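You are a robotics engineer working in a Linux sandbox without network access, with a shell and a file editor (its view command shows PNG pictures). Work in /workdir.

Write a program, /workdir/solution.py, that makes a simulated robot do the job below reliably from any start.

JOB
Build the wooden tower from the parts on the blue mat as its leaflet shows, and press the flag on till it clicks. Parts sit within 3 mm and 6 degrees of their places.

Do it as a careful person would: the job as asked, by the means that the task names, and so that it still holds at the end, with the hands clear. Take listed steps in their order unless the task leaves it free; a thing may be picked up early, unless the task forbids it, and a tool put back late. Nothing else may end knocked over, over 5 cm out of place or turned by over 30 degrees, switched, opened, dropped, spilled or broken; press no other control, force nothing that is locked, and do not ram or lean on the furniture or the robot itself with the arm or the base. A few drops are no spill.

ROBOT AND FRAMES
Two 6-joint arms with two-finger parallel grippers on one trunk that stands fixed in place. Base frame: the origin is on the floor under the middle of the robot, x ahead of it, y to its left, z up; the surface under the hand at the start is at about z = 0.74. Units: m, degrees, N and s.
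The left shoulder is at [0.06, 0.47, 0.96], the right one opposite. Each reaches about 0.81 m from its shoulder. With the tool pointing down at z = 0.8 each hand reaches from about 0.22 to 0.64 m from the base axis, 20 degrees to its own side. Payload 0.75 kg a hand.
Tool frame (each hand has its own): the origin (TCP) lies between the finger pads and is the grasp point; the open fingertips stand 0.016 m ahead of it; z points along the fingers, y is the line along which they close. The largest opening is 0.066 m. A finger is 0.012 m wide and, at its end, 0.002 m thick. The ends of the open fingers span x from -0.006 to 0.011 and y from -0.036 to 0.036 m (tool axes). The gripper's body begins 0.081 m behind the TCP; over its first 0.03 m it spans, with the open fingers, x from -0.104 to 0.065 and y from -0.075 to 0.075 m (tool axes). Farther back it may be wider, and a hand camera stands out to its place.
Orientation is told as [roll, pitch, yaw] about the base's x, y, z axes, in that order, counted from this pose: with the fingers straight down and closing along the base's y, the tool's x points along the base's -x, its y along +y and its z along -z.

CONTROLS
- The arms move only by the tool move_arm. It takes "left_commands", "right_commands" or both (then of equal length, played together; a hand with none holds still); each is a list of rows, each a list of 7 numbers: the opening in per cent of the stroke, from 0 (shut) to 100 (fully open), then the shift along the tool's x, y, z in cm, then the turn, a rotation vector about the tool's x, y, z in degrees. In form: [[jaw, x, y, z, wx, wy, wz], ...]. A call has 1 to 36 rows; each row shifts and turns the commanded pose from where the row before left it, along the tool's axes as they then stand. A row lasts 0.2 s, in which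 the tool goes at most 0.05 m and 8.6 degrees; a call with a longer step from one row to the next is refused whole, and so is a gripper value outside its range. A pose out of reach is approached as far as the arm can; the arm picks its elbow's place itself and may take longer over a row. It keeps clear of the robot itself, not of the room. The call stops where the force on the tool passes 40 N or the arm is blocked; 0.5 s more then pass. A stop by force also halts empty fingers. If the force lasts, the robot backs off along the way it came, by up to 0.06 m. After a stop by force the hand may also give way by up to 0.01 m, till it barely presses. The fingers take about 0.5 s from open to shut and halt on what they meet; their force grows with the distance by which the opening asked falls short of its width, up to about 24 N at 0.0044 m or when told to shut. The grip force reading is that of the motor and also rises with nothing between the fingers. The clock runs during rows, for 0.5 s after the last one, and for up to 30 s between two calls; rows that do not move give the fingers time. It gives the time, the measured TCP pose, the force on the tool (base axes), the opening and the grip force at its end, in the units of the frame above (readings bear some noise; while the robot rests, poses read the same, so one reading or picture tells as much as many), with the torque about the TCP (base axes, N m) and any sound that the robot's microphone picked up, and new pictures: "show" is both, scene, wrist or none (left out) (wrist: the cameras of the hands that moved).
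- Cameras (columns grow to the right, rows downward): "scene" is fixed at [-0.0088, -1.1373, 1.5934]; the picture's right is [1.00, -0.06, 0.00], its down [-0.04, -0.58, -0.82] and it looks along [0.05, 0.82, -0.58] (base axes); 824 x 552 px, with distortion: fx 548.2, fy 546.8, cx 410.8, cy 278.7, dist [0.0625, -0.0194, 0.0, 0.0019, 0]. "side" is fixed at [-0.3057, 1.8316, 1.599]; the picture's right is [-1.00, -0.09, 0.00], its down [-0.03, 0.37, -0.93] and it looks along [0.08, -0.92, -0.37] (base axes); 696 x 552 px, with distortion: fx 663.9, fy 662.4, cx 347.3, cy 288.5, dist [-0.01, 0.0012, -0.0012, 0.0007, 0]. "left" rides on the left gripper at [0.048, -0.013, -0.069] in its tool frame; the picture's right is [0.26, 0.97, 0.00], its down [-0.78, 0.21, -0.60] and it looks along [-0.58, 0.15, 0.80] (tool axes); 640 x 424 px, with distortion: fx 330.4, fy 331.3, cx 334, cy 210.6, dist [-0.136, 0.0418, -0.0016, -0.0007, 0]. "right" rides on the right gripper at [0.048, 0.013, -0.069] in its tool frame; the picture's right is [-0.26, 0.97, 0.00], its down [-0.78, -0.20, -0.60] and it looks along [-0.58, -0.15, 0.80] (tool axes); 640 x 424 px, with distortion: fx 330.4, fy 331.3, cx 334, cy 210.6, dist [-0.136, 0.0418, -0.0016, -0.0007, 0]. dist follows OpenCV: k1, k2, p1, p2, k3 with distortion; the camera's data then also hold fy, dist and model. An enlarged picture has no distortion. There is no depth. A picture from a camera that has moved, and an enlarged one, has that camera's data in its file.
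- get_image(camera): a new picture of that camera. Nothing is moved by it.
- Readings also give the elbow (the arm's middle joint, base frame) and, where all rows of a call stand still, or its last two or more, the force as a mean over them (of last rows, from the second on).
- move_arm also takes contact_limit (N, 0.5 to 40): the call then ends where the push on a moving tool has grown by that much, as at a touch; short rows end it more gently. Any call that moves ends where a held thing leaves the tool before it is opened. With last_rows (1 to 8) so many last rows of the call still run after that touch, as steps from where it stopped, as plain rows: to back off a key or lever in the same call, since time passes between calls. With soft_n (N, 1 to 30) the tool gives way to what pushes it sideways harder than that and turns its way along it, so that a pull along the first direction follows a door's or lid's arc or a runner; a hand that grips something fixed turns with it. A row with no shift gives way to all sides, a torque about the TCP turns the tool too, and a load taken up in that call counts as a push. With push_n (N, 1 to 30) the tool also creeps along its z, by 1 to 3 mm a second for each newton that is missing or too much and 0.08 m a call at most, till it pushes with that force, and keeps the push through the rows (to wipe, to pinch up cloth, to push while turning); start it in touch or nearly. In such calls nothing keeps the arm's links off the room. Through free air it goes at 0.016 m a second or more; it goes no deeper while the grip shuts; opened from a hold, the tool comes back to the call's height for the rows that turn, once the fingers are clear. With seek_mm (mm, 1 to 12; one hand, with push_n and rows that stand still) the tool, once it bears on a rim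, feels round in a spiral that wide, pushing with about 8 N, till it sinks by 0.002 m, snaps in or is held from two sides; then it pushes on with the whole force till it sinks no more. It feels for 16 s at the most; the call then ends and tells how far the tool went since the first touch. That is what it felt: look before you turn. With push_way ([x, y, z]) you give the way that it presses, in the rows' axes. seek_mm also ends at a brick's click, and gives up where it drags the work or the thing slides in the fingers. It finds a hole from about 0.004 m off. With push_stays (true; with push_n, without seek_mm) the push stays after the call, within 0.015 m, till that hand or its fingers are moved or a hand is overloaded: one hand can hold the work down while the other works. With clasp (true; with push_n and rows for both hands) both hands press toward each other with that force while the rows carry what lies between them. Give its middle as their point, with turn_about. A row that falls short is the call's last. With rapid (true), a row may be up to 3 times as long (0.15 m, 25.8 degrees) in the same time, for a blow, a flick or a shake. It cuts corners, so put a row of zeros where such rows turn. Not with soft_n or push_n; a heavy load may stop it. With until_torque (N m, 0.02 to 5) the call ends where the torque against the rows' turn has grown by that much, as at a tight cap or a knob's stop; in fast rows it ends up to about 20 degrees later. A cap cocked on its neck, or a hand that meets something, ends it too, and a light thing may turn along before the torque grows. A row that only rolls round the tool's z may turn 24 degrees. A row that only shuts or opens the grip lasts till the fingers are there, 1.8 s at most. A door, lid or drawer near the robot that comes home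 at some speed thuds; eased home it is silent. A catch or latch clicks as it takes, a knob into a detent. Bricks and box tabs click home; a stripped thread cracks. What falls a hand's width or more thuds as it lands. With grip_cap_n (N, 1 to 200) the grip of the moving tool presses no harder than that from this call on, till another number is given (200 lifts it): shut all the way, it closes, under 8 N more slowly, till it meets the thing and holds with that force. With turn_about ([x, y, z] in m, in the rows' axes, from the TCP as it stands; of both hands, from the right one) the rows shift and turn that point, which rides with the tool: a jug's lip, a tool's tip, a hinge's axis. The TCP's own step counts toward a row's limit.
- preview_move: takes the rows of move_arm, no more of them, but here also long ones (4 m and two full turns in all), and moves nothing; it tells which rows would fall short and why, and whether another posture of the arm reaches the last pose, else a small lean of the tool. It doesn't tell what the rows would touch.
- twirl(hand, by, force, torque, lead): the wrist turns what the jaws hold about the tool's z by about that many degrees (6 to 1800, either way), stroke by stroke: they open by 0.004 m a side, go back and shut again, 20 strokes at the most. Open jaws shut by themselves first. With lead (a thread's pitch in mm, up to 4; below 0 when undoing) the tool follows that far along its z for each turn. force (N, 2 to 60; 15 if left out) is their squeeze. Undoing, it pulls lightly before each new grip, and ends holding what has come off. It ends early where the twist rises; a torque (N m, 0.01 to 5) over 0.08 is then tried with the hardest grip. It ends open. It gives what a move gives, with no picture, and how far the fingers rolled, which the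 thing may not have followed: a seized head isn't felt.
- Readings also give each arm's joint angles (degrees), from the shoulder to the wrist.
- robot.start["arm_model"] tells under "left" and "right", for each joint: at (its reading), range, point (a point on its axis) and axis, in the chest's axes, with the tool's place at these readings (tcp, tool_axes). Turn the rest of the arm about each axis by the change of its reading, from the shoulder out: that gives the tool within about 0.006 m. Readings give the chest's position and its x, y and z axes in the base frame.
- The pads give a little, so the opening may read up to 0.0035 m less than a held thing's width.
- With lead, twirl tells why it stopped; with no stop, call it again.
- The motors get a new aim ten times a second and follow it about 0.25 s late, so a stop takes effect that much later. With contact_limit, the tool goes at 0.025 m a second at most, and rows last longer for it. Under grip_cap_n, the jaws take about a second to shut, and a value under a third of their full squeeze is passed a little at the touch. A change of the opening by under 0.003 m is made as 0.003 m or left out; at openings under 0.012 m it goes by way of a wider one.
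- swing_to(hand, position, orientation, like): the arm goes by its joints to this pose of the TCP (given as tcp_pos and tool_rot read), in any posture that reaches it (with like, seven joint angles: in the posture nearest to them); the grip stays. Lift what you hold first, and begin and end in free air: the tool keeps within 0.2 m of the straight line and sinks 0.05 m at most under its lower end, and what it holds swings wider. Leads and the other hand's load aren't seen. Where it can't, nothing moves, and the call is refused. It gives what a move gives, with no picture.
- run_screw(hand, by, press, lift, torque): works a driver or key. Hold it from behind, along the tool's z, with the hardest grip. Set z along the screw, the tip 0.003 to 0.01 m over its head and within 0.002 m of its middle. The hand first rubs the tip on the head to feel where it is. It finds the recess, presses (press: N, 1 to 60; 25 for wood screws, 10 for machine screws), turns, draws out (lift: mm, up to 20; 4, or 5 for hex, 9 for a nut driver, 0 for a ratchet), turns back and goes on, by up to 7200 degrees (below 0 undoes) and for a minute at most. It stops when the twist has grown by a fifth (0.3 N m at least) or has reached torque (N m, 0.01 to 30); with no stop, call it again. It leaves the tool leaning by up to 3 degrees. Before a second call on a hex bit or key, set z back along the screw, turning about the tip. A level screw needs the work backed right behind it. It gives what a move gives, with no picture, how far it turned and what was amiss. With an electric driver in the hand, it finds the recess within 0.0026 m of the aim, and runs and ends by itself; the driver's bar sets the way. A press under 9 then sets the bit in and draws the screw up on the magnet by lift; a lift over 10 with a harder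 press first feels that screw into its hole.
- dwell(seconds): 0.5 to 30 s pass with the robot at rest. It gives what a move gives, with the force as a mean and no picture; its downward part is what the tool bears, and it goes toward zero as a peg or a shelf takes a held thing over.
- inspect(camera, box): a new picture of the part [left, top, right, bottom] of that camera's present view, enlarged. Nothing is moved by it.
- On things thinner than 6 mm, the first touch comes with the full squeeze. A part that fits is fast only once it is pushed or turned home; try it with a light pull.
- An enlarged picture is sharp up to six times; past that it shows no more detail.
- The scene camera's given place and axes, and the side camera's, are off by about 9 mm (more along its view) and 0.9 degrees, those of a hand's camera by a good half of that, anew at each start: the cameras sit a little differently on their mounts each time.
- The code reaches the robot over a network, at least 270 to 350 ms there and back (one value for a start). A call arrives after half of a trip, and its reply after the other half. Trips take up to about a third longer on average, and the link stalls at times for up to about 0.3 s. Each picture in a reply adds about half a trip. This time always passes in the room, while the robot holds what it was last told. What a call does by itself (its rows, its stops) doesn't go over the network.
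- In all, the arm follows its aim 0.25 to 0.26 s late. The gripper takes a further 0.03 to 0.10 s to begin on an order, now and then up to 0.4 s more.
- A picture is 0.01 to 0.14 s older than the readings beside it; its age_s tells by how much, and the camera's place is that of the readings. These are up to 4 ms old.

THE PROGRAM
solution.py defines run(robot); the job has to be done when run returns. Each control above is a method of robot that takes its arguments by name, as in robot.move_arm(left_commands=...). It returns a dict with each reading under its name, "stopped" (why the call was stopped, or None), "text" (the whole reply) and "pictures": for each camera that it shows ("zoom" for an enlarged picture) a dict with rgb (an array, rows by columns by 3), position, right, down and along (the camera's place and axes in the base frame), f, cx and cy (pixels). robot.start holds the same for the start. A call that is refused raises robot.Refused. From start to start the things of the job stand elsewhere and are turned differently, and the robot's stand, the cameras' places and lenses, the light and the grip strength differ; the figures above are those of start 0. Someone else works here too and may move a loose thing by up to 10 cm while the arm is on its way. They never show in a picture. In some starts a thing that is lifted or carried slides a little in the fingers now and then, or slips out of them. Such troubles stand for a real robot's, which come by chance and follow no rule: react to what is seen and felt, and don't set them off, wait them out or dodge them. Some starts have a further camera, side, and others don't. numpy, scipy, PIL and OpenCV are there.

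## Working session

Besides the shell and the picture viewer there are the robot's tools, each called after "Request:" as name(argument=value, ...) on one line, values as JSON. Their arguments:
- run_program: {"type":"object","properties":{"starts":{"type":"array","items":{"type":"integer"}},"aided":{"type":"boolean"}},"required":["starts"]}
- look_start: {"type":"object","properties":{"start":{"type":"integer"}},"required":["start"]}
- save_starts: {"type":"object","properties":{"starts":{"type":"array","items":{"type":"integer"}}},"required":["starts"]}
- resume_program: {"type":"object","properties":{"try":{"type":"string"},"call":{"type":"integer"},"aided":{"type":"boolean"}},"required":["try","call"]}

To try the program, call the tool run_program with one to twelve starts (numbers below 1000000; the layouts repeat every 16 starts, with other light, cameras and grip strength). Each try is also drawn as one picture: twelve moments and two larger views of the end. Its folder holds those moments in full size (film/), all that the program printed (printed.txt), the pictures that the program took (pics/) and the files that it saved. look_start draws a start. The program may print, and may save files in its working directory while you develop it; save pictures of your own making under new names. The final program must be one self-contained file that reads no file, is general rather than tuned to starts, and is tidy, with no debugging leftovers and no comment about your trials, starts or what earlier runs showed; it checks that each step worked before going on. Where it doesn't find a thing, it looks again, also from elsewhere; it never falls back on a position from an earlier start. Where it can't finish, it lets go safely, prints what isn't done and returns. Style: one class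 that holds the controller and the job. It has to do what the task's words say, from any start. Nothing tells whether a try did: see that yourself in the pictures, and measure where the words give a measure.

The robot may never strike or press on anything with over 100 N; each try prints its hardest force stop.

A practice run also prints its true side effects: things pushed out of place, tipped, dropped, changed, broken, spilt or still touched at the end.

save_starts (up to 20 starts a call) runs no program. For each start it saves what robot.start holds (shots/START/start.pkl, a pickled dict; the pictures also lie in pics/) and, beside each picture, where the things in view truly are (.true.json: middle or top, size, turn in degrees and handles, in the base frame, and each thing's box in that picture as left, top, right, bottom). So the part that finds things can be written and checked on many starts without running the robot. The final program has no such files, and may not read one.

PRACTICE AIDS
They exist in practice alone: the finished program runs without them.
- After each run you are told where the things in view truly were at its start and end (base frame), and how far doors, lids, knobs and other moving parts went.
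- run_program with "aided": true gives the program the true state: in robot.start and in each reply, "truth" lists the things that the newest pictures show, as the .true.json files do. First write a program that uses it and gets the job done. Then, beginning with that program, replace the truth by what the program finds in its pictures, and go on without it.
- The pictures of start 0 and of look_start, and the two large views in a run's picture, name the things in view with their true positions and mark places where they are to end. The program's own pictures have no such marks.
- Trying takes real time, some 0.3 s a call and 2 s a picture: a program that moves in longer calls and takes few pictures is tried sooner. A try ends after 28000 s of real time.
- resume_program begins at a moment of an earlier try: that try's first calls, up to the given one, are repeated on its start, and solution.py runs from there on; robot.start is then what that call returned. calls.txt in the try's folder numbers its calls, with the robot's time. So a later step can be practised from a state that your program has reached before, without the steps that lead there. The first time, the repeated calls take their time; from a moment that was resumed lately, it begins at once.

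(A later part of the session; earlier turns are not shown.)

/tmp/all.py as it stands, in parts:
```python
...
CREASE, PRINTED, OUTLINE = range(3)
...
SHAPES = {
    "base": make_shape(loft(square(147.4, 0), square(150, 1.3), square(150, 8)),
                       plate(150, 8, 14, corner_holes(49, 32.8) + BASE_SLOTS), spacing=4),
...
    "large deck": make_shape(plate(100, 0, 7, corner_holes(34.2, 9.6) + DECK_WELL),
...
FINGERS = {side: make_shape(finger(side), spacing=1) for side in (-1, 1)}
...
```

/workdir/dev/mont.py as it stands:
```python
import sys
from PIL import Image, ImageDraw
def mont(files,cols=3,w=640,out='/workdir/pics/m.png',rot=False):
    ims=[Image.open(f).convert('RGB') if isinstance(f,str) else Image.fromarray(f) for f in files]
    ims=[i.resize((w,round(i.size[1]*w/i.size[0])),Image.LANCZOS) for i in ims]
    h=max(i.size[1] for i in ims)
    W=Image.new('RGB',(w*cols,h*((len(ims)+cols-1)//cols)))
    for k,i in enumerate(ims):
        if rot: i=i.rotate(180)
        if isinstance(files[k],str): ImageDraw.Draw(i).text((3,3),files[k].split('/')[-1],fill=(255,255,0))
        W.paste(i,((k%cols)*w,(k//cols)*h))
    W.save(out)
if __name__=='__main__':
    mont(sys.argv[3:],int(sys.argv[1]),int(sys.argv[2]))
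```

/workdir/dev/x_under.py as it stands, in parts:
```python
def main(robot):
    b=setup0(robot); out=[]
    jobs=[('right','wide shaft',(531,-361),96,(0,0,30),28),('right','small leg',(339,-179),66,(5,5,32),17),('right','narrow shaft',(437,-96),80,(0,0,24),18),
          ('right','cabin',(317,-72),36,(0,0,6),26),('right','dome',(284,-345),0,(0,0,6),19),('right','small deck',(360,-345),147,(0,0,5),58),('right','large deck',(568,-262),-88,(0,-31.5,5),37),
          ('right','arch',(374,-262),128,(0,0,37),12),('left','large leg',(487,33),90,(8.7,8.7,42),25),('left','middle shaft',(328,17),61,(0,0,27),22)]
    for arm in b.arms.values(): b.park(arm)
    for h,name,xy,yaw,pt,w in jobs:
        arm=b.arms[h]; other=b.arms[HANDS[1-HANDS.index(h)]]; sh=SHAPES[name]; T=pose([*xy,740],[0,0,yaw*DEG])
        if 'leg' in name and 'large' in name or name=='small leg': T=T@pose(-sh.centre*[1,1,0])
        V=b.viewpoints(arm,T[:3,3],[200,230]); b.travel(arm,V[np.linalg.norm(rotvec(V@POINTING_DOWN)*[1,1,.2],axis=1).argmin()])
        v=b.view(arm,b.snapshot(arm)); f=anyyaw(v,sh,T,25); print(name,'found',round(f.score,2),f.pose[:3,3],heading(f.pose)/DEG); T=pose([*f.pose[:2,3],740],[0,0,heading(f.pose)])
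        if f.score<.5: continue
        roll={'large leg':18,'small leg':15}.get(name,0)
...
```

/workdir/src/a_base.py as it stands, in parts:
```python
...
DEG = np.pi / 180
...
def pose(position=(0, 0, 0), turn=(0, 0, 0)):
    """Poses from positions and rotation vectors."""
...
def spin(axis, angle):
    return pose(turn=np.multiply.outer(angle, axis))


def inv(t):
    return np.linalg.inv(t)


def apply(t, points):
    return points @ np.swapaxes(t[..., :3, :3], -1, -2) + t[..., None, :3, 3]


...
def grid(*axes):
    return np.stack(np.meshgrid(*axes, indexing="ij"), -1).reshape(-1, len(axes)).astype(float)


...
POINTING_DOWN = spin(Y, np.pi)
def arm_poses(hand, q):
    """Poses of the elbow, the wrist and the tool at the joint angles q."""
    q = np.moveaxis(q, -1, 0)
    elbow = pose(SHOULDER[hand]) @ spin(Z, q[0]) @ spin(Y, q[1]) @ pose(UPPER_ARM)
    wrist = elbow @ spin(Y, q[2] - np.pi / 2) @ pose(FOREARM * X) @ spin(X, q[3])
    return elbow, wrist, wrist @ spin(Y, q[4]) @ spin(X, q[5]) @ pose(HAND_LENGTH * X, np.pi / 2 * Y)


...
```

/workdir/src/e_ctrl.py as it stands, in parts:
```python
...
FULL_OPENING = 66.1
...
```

```bash
cd /workdir; grep -n -A14 "def show\|underside\|other" dev/x_under.py | tail -22 | cut -c1-220
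cat > src/d_plan.py <<'E'
# ---------------------------------------------------------------- grasps and free room

PAD = np.array([3.5, 0, 13])
STAND_OFF = 36
MAP_CORNER, MAP_SIZE = np.array([100, -700]), np.array([800, 1400])
HAND_BOXES = [((-39, -79, -100), (30, 79, -69)), ((-42, -29, -132), (19, 29, -82)), ((-116, -28, -137), (-40, 28, -89)),
              ((37, -28, -94), (67, 28, -64)), ((-39, -39, -240), (39, 39, -130))]


def shell(low, high, spacing):
    """Points on the faces of a box."""
    points = grid(*(np.linspace(a, b, 2 + int((b - a) / spacing)) for a, b in zip(low, high)))
    return points[((points == low) | (points == high)).any(1)]


def skin(solid):
    """Points on the faces of a solid that is given by two rings of four corners."""
    u, v, w = grid(np.linspace(0, 1, 4), (0, 1), np.linspace(0, 1, 6)).T
    ring = np.c_[(1 - u) * (1 - v), u * (1 - v), u * v, (1 - u) * v]
    return np.c_[ring * (1 - w[:, None]), ring * w[:, None]] @ solid


FINGER_POINTS = np.concatenate([skin(solid) for shape in FINGERS.values() for solid in shape.solids])
HAND_POINTS = np.concatenate([FINGER_POINTS] + [shell(*box, 16) for box in HAND_BOXES])
SPREADING = np.outer(np.repeat([-0.5, 0.5, 0], [len(FINGER_POINTS) // 2] * 2 + [len(HAND_POINTS) - len(FINGER_POINTS)]), Y)
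FOREARM_POINTS = grid(np.arange(-280, 0, 14), (-33, 0, 33), (-33, 0, 33))


def hand_points(opening):
    return HAND_POINTS + np.multiply.outer(opening, SPREADING)


def arm_points(hand, q, carried):
    """Points on the forearm and points that ride with the tool, at the joint angles q."""
    _, wrist, tool = arm_poses(hand, q)
    return np.concatenate([apply(tool, carried), apply(wrist, FOREARM_POINTS)], -2)


def touches(shape, points):
    """Whether any of a set of points lies in the shape or very near it."""
    return np.any([(points @ planes[:, :3].T + planes[:, 3]).max(-1).min(-1) < 1 for planes in shape.planes], 0)


def make_grasps(shape, *pinches):
    """Tool poses in a part's axes. A pinch is a point, the line along which the fingers close, and the width there."""
    tools, widths = [], []
    for point, line, width in pinches:
        frame = pose(point, Rotation.align_vectors([line], [Y])[0].as_rotvec())
        about = spin(Y, np.arange(0, 360, 10) * DEG)[:, None] @ POINTING_DOWN @ spin(Z, np.array([0, np.pi]))
        tools += list((shape.alike[:, None, None] @ frame @ about @ pose(-PAD)).reshape(-1, 4, 4))
        widths += [width] * (len(tools) - len(widths))
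    keep = np.unique(np.round(tools, 3) + 0.0, axis=0, return_index=True)[1]
    tools, widths = np.array(tools)[keep], np.array(widths)[keep]
    openings, blocked = np.minimum(widths + 10, FULL_OPENING), False
    for back in (0, 8, 18):
        blocked |= touches(shape, apply(tools, hand_points(openings)[:, :len(FINGER_POINTS)] - back * Z))
        for side, digit in FINGERS.items():
            at = tools @ pose(np.outer(side * openings / 2, Y) - back * Z)
            blocked |= touches(digit, apply(inv(at), shape.points[shape.kind != PRINTED][::3]))
    return Record(tools=tools[~blocked], widths=widths[~blocked], openings=openings[~blocked])


def leaning(point, lean, width):
    return [(point, np.r_[axis[:2] * np.cos(lean), -np.sin(lean)], width) for axis in (X, Y)]


def all_round(height, width, degrees):
    return [((0, 0, height), (np.cos(angle), np.sin(angle), 0), width) for angle in np.array(degrees) * DEG]


PINCHES = {
    "base": [((0, 70.7, 12), Y, 8.6), ((49, 70.2, 12), Y, 9.6), ((-49, 70.2, 12), Y, 9.6)],
    "large leg": leaning((8.7, 8.7, 42), 18 * DEG, 25),
    "arch": [((0, 0, 38), Y, 11.8), ((0, 0, 12), X, 54)],
    "large deck": [((0, 31.5, 5.5), Y, 37)],
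    "small leg": leaning((5, 5, 32), 15 * DEG, 16),
    "small deck": [((0, 0, 5.5), Y, 58)],
    "wide shaft": [((0, 0, 28), Y, 30)],
    "middle shaft": [((0, 0, 24), Y, 23)],
    "narrow shaft": [((0, 0, 21), Y, 18)],
    "cabin": [((0, 0, 7.5), Y, 26)],
    "dome": all_round(7.5, 19, range(0, 90, 15)),
    "flag": all_round(6.5, 14, range(-80, 81, 20)),
}
GRASPS = {name: make_grasps(SHAPES[name], *pinches) for name, pinches in PINCHES.items()}


def cells(points):
    return tuple(np.moveaxis((points[..., :2] - MAP_CORNER).clip(0, MAP_SIZE - 1).astype(int), -1, 0))


def height_map(bodies, floor, margin):
    """The height of what stands on each square millimetre, with all bodies grown by the margin."""
    heights = np.full(MAP_SIZE, floor, "f4")
    for shape, at in bodies:
        for solid, planes in zip(shape.solids, shape.planes @ inv(at)):
            rows, columns = (slice(max(c.min() - int(margin) - 1, 0), c.max() + int(margin) + 2) for c in cells(apply(at, solid)))
            patch = heights[rows, columns]
            x, y = np.indices(patch.shape)[..., None] + (MAP_CORNER + [rows.start, columns.start] + 0.5)[:, None, None, None]
            upward = planes[:, 2] > -1e-6
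            levels = (margin - planes[:, 3] - x * planes[:, 0] - y * planes[:, 1]) / np.where(upward, planes[:, 2] + 2e-6, planes[:, 2])
            top = levels[..., upward].min(2)
            np.maximum(patch, top * (top > levels[..., ~upward].max(2)), out=patch)
    return heights


def intrusion(heights, points):
    """How far the deepest of a set of points lies under the heights."""
    return (heights[cells(points)] - points[..., 2]).max(-1)


def outline(points):
    """The map's cells in the convex hull of the points."""
    hull = cv2.convexHull(np.transpose(cells(points)[::-1]).astype(np.int32).copy())
    return cv2.fillConvexPoly(np.zeros(MAP_SIZE, np.uint8), hull, 1) > 0


def distance_from(taken):
    return cv2.distanceTransform((~taken).astype(np.uint8), cv2.DIST_L2, 5)


E
sed -i '/^FULL_OPENING/d' src/e_ctrl.py; sed -i 's/^UPPER_ARM, FOREARM, HAND_LENGTH = .*/&\nFULL_OPENING = 66.1/' src/a_base.py
python3 - <<'E'
import time; t0=time.time()
exec(open('/workdir/dev/lib.py').read())
print(time.time()-t0,len(HAND_POINTS))
for n,g in GRASPS.items(): print(n,len(g.tools),np.unique(np.round(np.arccos(-g.tools[:,2,2].clip(-1,1))/DEG).astype(int))[[0,-1]])
E
```

```text
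12-        if f.score<.5: continue
13-        roll={'large leg':18,'small leg':15}.get(name,0)
14-        G=[graspat(pt,k,[-roll,roll,roll,-roll][k]) for k in range(4)]
15-        if name=='arch': G=G[::2]
16-        if name=='large deck': G=[spin(Z,j*np.pi/2)@g for j in range(4) for g in G[::2]]
17-        room=[min(joint_room(b.joints(arm,T@g)),.2)-.05*abs(b.joints(arm,T@g)[5]) for g in G]; g=G[int(np.argmax(room))]
18-        arm.jaw=min(w+16,FULL_OPENING); b.travel(arm,pose(90*Z)@T@g); b.stroke(arm,T@g@pose(-35*Z),20)
19-        v=zoom(b,arm,[(sh,T)]); f=search(v,sh,T,[2,2,1.5,.007,.007,.03]); print('  close',round(f.score,2),offset(T,f.pose)*U); T=f.pose
20-        b.stroke(arm,T@g); print('  at',offset(T@g,b.tool(arm))*U); t0=b.tool(arm); b.grip(arm,0); print('  width',arm.opening,b.reading[h+'_grip_force'])
21-        down=b.tool(arm); b.stroke(arm,pose(90*Z)@down,20); H=inv(t0)@T
22-        v=zoom(b,arm,[(sh,b.tool(arm)@H)]); f=search(v,sh,b.tool(arm)@H,[2,2,2,.04,.04,.04]); H2=inv(b.tool(arm))@f.pose; print('  in hand',round(f.score,2),offset(H,H2,pt)*U,arm.opening); H=H2
--
29:                    t=spin(Z,yw)@spin(Y,-tl)@POINTING_DOWN; d=other.mount[:3,:3]@unit(np.array([0,-.27,1])); t=pose(P[:3,3])@t@pose(-other.mount[:3,3]-d*(190 if 'deck' in name else 160))
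30-                    want=-np.array([-np.sin(az*DEG)*np.cos(el*DEG),sg*np.cos(az*DEG)*np.cos(el*DEG),np.sin(el*DEG)])
31:                    if joint_room(b.joints(other,t))>0: cam.append((want@t[:3,:3]@d,t))
32:            b.travel(other,max(cam,key=lambda e:e[0])[1]); v=zoom(b,other,[(sh,P)],12); out.append((name,v.camera,P,len(robot.log)-1))
33:        b.park(other)
34-        b.travel(arm,pose(90*Z)@down); b.stroke(arm,pose(20*Z)@down,20)
35-        v=zoom(b,arm,[(sh,b.tool(arm)@H)]); f=search(v,sh,b.tool(arm)@H,[2,2,2,.04,.04,.04]); H2=inv(b.tool(arm))@f.pose; print('  back',round(f.score,2),offset(H,H2,pt)*U,arm.opening)
36-        b.stroke(arm,down,6); b.grip(arm,min(w+16,FULL_OPENING)); b.stroke(arm,b.tool(arm)@pose(-50*Z),15); arm.jaw=FULL_OPENING; b.stroke(arm,pose(70*Z)@b.tool(arm),30)
37-        if name=='arch': b.park(arm)
38-    pickle.dump(out,open('out.pkl','wb'))
4.700927972793579 896
base 24 [0 0]
large leg 110 [ 18 145]
arch 144 [  0 180]
large deck 64 [  0 180]
small leg 141 [ 15 165]
small deck 144 [  0 180]
wide shaft 144 [  0 180]
middle shaft 144 [  0 180]
narrow shaft 144 [  0 180]
cabin 144 [  0 180]
dome 864 [  0 180]
flag 560 [  0 180]
```

```bash
cd /workdir; ls src dev runs; wc -l src/*
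```

```text
dev:
a8.py
a9.py
armdata.pkl
bundle.py
f0.py
f1.py
f2.py
g0.py
gr0.py
gr1.py
gr2.py
hook.py
init.pkl
k0.py
k1.py
k2.py
kin.py
lib.py
m0.py
m1.py
m2.py
mk.sh
mont.py
obs.pkl
par.json
plot.py
t1.py
t10.py
t11.py
t12.py
t13.py
t14.py
t15.py
t2.py
t3.py
t4.py
t5.py
t6.py
t7.py
t8.py
t9.py
x_common.py
x_drag.py
x_drag2.py
x_stiff.py
x_survey.py
x_under.py

runs:
002_start0
003_start0
004_start0
005_start0
006_start0
007_start0
008_start0
009_start0
010_start0
011_start0
012_start0
013_start0
014_start0
015_start0
016_start1
016_start4
016_start6
017_start0

src:
a_base.py
b_shapes.py
c_vision.py
d_plan.py
e_ctrl.py
f_look.py
  130 src/a_base.py
  172 src/b_shapes.py
  225 src/c_vision.py
  121 src/d_plan.py
  100 src/e_ctrl.py
  111 src/f_look.py
  859 total
```

```bash
cd /workdir; cat src/a_base.py src/b_shapes.py
```

```text
"""Builds the wooden tower on the blue mat, guided by the two hand cameras.

Lengths are in millimetres and angles in radians, except in the calls to the robot.
A pose is a 4 x 4 matrix. A part's own origin lies in the middle of its foot.
"""
import itertools
from types import SimpleNamespace as Record

import cv2
import numpy as np
from scipy.optimize import least_squares
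from scipy.spatial import ConvexHull
from scipy.spatial.transform import Rotation

DEG = np.pi / 180
X, Y, Z = np.eye(3)
HANDS = ("left", "right")

# ---------------------------------------------------------------- poses


def unit(v):
    return v / (np.linalg.norm(v, axis=-1, keepdims=True) + 1e-12)


def pose(position=(0, 0, 0), turn=(0, 0, 0)):
    """Poses from positions and rotation vectors."""
    position, turn = np.asarray(position, float), np.asarray(turn, float)
    out = np.zeros(np.broadcast_shapes(position.shape, turn.shape)[:-1] + (4, 4))
    turned = Rotation.from_rotvec(turn.reshape(-1, 3)).as_matrix()
    out[..., :3, :3] = turned.reshape(turn.shape + (3,))
    out[..., :3, 3] = position
    out[..., 3, 3] = 1
    return out


def spin(axis, angle):
    return pose(turn=np.multiply.outer(angle, axis))


def inv(t):
    return np.linalg.inv(t)


def apply(t, points):
    return points @ np.swapaxes(t[..., :3, :3], -1, -2) + t[..., None, :3, 3]


def rotvec(t):
    turned = t[..., :3, :3]
    return Rotation.from_matrix(turned.reshape(-1, 3, 3)).as_rotvec().reshape(turned.shape[:-1])


def offset(start, end, point=(0, 0, 0)):
    """Shift of a body's point and the body's turn between two poses, in the outer axes."""
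    return np.concatenate([((end - start) @ np.r_[point, 1])[..., :3], rotvec(end @ inv(start))], -1)


def nudge(t, step, point=(0, 0, 0)):
    """The pose that lies by the given offset from t."""
    step, centre = np.asarray(step, float), (t @ np.r_[point, 1])[..., :3]
    return pose(centre + step[..., :3], step[..., 3:]) @ pose(-centre) @ t


def heading(t):
    return np.arctan2(t[..., 1, 0] - t[..., 0, 1], t[..., 0, 0] + t[..., 1, 1])


def grid(*axes):
    return np.stack(np.meshgrid(*axes, indexing="ij"), -1).reshape(-1, len(axes)).astype(float)


# ---------------------------------------------------------------- arm geometry

SHOULDER = {"left": np.array([60, 470, 960.0]), "right": np.array([60, -470, 960.0])}
JOINT_SIGN = {"left": np.array([-1, 1, 1, -1, 1, -1]), "right": np.ones(6)}
UPPER_ARM, FOREARM, HAND_LENGTH = np.array([60, 0, 300.0]), 300.0, 200.0
FULL_OPENING = 66.1
JOINT_LOW = np.array([-120, -70, 27, -125, 14, -170]) * DEG
JOINT_HIGH = np.array([120, 68, 160, 125, 121, 170]) * DEG
POINTING_DOWN = spin(Y, np.pi)


def arm_poses(hand, q):
    """Poses of the elbow, the wrist and the tool at the joint angles q."""
    q = np.moveaxis(q, -1, 0)
    elbow = pose(SHOULDER[hand]) @ spin(Z, q[0]) @ spin(Y, q[1]) @ pose(UPPER_ARM)
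    wrist = elbow @ spin(Y, q[2] - np.pi / 2) @ pose(FOREARM * X) @ spin(X, q[3])
    return elbow, wrist, wrist @ spin(Y, q[4]) @ spin(X, q[5]) @ pose(HAND_LENGTH * X, np.pi / 2 * Y)


def forward(hand, q):
    return arm_poses(hand, q)[2]


def jacobian(hand, q):
    return offset(forward(hand, q), forward(hand, q + 1e-6 * np.eye(6))).T / 1e-6


def backward(hand, tool):
    """Joint angles for tool poses, with the elbow up; the arm stretches toward what is too far."""
    x, y, z = np.moveaxis(tool[..., :3, 3] - HAND_LENGTH * tool[..., :3, 2] - SHOULDER[hand], -1, 0)
    upper, crank = np.linalg.norm(UPPER_ARM), np.arctan2(UPPER_ARM[0], UPPER_ARM[2])
    bend = np.arccos(np.clip((x * x + y * y + z * z - upper ** 2 - FOREARM ** 2) / (2 * upper * FOREARM), -1, 1))
    waist, elbow = np.arctan2(y, x), bend + crank
    lift = np.arctan2(np.hypot(x, y), z) - np.arctan2(FOREARM * np.sin(bend), upper + FOREARM * np.cos(bend)) - crank
    m = spin(Y, np.pi / 2 - lift - elbow) @ spin(Z, -waist) @ tool @ spin(Y, -np.pi / 2)
    return np.stack([waist, lift, elbow, np.arctan2(m[..., 1, 0], -m[..., 2, 0]),
                     np.arccos(np.clip(m[..., 0, 0], -1, 1)), np.arctan2(m[..., 0, 1], m[..., 0, 2])], -1)


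def joint_room(q):
    """How far the joint nearest to an end of its working range is from it."""
    return np.minimum(q - JOINT_LOW, JOINT_HIGH - q).min(-1)


def read_tool(reading, hand):
    turn = Rotation.from_euler("xyz", reading[hand + "_tool_rot"], degrees=True).as_rotvec()
    return pose(np.array(reading[hand + "_tcp_pos"]) * 1000, turn) @ POINTING_DOWN


def read_joints(reading, hand):
    """The joint readings, refined by the tool's position, which is read more finely."""
    q = np.delete(reading[hand + "_joint angles"], 2) * DEG * JOINT_SIGN[hand]
    weight = np.array([10, 10, 10, 1200, 1200, 1200.0])
    slope = jacobian(hand, q) * weight[:, None]
    miss = offset(forward(hand, q), read_tool(reading, hand)) * weight
    return q + np.linalg.solve(slope.T @ slope + 1e6 * np.eye(6), slope.T @ miss)


# ---------------------------------------------------------------- shapes
#
# A piece is a pair of lists: convex solids, each given by its corners, and edges,
# each given by its two ends, the normals of the faces on either side, and its kind.

CREASE, PRINTED, OUTLINE = range(3)


def square(width, z, x=0, y=0, depth=None):
    half = np.array([width, depth or width]) / 2
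    return np.c_[np.array([[-1, -1], [1, -1], [1, 1], [-1, 1]]) * half + [x, y], np.full(4, z)]


def circle(diameter, z, sides=24):
    angle = np.arange(sides) * 2 * np.pi / sides
    return np.c_[diameter / 2 * np.cos(angle), diameter / 2 * np.sin(angle), np.full(sides, z)]


def loft(*rings, hole=False, stands=False, smooth=()):
    """The solid, or the hole, that a stack of rings spans."""
    solids, edges, faces = [], [], [np.tile(Z if stands or hole else -Z, (len(rings[0]), 1))]
    for low, high in zip(rings, rings[1:]):
        normal = unit(np.cross(np.roll(low + high, -1, 0) - low - high, high - low)) * (-1 if hole else 1)
        faces.append(normal)
        solids += [] if hole else [np.r_[low, high]]
        edges += zip(low, high, normal, np.roll(normal, 1, 0), itertools.repeat(OUTLINE if len(low) > 4 else CREASE))
    faces.append(np.tile(Z, (len(rings[0]), 1)))
    for k, ring in enumerate(rings):
        kind = OUTLINE if k in smooth else CREASE
        edges += zip(ring, np.roll(ring, -1, 0), faces[k], faces[k + 1], itertools.repeat(kind))
    return solids, edges


def plate(width, bottom, top, holes=()):
    """A square plate with holes, each given as x, y, width and depth."""
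    solids, edges = [], loft(square(width, bottom), square(width, top), stands=bottom > 0)[1]
    for x, y, w, d in holes:
        edges += loft(square(w, bottom, x, y, d), square(w, top, x, y, d), hole=True)[1]
    cuts = np.unique([-width / 2, width / 2] + [x + side * w / 2 for x, _, w, _ in holes for side in (-1, 1)])
    for x0, x1 in zip(cuts, cuts[1:]):
        gaps = [y + side * d / 2 for x, y, w, d in holes for side in (-1, 1) if abs(x0 + x1 - 2 * x) < w]
        ends = sorted(gaps + [-width / 2, width / 2])
        solids += [grid((x0, x1), span, (bottom, top)) for span in zip(ends[::2], ends[1::2])]
    return solids, edges


def corner_holes(distance, width):
    return [(x, y, width, width) for x, y in grid((-distance, distance), (-distance, distance))]


def peg(width, z, height, bevel, at=0):
    return loft(square(width, z, at, at), square(width, z + height - bevel, at, at),
                square(width - 2 * bevel, z + height, at, at), stands=True)


def socket(width):
    """The rim of a square hole in the underside."""
    rim = square(width, 0)
    return [], [(a, b, -Z, -Z, CREASE) for a, b in zip(rim, np.roll(rim, 1, 0))]


def truss(foot, foot_height, top, height, rows, lean=0, bevel=0):
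    """A leg or a shaft: an upright foot under a tapering body with a printed lattice."""
    low, high = square(foot, foot_height), square(top, height, lean, lean)
    sole = [square(foot - 2 * bevel, 0)] if bevel else []
    solids, edges = loft(*sole, square(foot, bevel), low, high)
    levels = np.linspace(0.011, 0.985, rows + 1)[:, None]
    for k in range(4):
        normal = unit(np.cross(low[k] - low[k - 1], high[k] - low[k]))
        a, b = (low[i] + levels * (high[i] - low[i]) for i in (k - 1, k))
        a, b = a + 0.052 * (b - a), b + 0.052 * (a - b)
        lines = [*zip(a[:-1], b[1:]), *zip(b[:-1], a[1:]), *zip(a[1:-1], b[1:-1])]
        edges += [(p, q, normal, normal, PRINTED) for p, q in lines]
    return solids, edges


def arch(outer, inner, spring, outer_rise, inner_rise, thickness):
    angle, side = np.linspace(0, np.pi, 11), thickness / 2 * Y
    curves = [np.r_[[r * X], np.c_[r * np.cos(angle), 0 * angle, spring + rise * np.sin(angle)], [-r * X]]
              for r, rise in ((outer, outer_rise), (inner, inner_rise))]
    edges = [(curves[0][k] + s, curves[1][k] + s, -Z, unit(s), CREASE) for k in (0, -1) for s in (side, -side)]
    for curve, sign in zip(curves, (1, -1)):
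        normal = np.r_[[-Z], sign * unit(np.cross(Y, np.diff(curve, axis=0))), [-Z]]
        for k, point in enumerate(curve):
            edges.append((point - side, point + side, normal[k], normal[k + 1], OUTLINE if point[2] else CREASE))
            edges += [(curve[k - 1] + s, point + s, normal[k], unit(s), CREASE) for s in (side, -side) if k]
    blocks = [np.r_[curves[0][k:k + 2], curves[1][k:k + 2]] for k in range(len(angle) + 1)]
    return [np.r_[block + side, block - side] for block in blocks], edges


def cloth(near, far, bottom, top):
    """The flag's three upright stripes."""
    lines = [([x, 0, bottom], [x, 0, top]) for x in np.linspace(near, far, 4)[1:]]
    lines += [([near, 0, z], [far, 0, z]) for z in (bottom, top)]
    return [grid((near, far), (-0.3, 0.3), (bottom, top))], [
        (p + 0.3 * n, q + 0.3 * n, n, n, CREASE) for p, q in lines for n in (Y, -Y)]


def finger(side):
    """One finger of the shut gripper, in the tool's axes. Only the edges near its tip are matched."""
    def section(z, x0, x1, y0, y1):
        return square(x1 - x0, z, (x0 + x1) / 2, side * (y0 + y1) / 2, y1 - y0)

    tip, middle = section(15.8, -1.4, 8.4, 0, 1.74), section(-18.2, -13.6, 14.9, 3.6, 17.5)
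    knee, root = section(-52, -28, 29, 5, 26), section(-72, -24, 22, 5, 26)
    solids, edges = loft(middle, tip)
    return solids + [np.r_[middle, knee], np.r_[knee, root]], edges[:4] + edges[8:]


def make_shape(*pieces, spacing=2.0, symmetry=4):
    """Samples the edges of the pieces and keeps the bounding planes of their solids."""
    solids = [solid for piece in pieces for solid in piece[0]]
    start, end, first, second, kind = map(np.array, zip(*(edge for piece in pieces for edge in piece[1])))
    counts = np.maximum(1, np.round(np.linalg.norm(end - start, axis=1) / spacing)).astype(int)
    edge = np.repeat(np.arange(len(counts)), counts)
    share = np.concatenate([(np.arange(count) + 0.5) / count for count in counts])[:, None]
    planes = [np.unique(ConvexHull(solid).equations.round(5), axis=0) for solid in solids]
    corners = np.concatenate(solids)
    centre = (corners.min(0) + corners.max(0)) / 2
    return Record(points=start[edge] + share * (end - start)[edge], along=unit(end - start)[edge],
                  normals=np.array([first[edge], second[edge]]), kind=kind[edge], solids=solids,
                  planes=np.array([np.resize(p, (max(map(len, planes)), 4)) for p in planes]),
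                  corners=corners, centre=centre, radius=np.linalg.norm(corners - centre, axis=1).max(),
                  alike=spin(Z, np.arange(symmetry) * 2 * np.pi / symmetry))


def resting_poses(shape):
    """The ways a shape can rest, upright first, each with its centre over the origin."""
    mass = np.average([s.mean(0) for s in shape.solids], 0, [ConvexHull(s).volume for s in shape.solids])
    faces, downs = ConvexHull(shape.corners).equations, [-Z]
    for face in faces[np.argsort(-faces @ np.r_[mass, 1])]:
        foot = mass - (face @ np.r_[mass, 1]) * face[:3]
        known = (shape.alike[:, :3, :3] @ face[:3] @ np.transpose(downs)).max() > 0.6
        if not known and (faces @ np.r_[foot, 1]).max() < 0.01:
            downs.append(face[:3])
    turns = [pose(turn=Rotation.align_vectors([-Z], [down])[0].as_rotvec()) for down in downs]
    return [pose(-np.r_[centre_of(shape, t)[:2], apply(t, shape.corners)[:, 2].min()]) @ t for t in turns]


def centre_of(shape, at):
    return (at @ np.r_[shape.centre, 1])[..., :3]


BASE_SLOTS = [(60, 0, 12.8, 54.8), (-60, 0, 12.8, 54.8), (0, 60, 54.8, 12.8), (0, -60, 54.8, 12.8)]
DECK_WELL = [(0, 0, 26, 26)]
SHAPES = {
    "base": make_shape(loft(square(147.4, 0), square(150, 1.3), square(150, 8)),
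                       plate(150, 8, 14, corner_holes(49, 32.8) + BASE_SLOTS), spacing=4),
    "large leg": make_shape(truss(32, 15.6, 22.2, 60, 3, 14.7, 1.2), peg(8, 60, 6.1, 1.8, 14.7), symmetry=1),
    "arch": make_shape(arch(27, 17.15, 16.1, 27.1, 19.4, 11.8), symmetry=2),
    "large deck": make_shape(plate(100, 0, 7, corner_holes(34.2, 9.6) + DECK_WELL),
                             plate(96, 7, 11.9, corner_holes(27, 20.8) + DECK_WELL), spacing=3),
    "small leg": make_shape(truss(20, 13.3, 14.1, 45.9, 3, 8.8, 1.2), peg(7, 45.9, 6.1, 1.8, 8.8), symmetry=1),
    "small deck": make_shape(plate(58, 0, 7, corner_holes(18.1, 8.3)), plate(54, 7, 11.9, [(0, 0, 35, 35)])),
    "wide shaft": make_shape(truss(34, 13.2, 26.1, 41.9, 2, 0, 1.2), peg(12, 41.9, 8, 1.4)),
    "middle shaft": make_shape(truss(26, 9.3, 20.2, 38.5, 3), peg(9.1, 38.5, 8.1, 1.4), socket(12.8)),
    "narrow shaft": make_shape(truss(20, 9.3, 16, 34.5, 3), peg(7, 34.5, 8.1, 1.4), socket(10.2)),
    "cabin": make_shape(loft(square(26, 0), square(26, 11.9)), peg(7.1, 11.9, 7.1, 1.2), socket(8.2), spacing=1.5),
    "dome": make_shape(loft(circle(19, 0), circle(19, 9.8), circle(17.1, 13.9), circle(12, 17), smooth=(1, 2)),
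                       loft(circle(5, 17, 12), circle(5, 22, 12), circle(3.2, 23, 12), stands=True),
                       socket(7.4), spacing=1.2),
    "flag": make_shape(loft(circle(14, 0), circle(14, 10.2), circle(2.4, 12.4)), cloth(1.2, 19.7, 23.2, 35.7),
                       loft(circle(2.4, 12.4, 12), circle(2.4, 36.6, 12), stands=True), spacing=1.2, symmetry=1),
}
RESTS = {name: resting_poses(shape) for name, shape in SHAPES.items()}
FINGERS = {side: make_shape(finger(side), spacing=1) for side in (-1, 1)}


def fingers_at(tool, opening):
    return [(FINGERS[side], tool @ pose(side * opening / 2 * Y)) for side in (-1, 1)]
```

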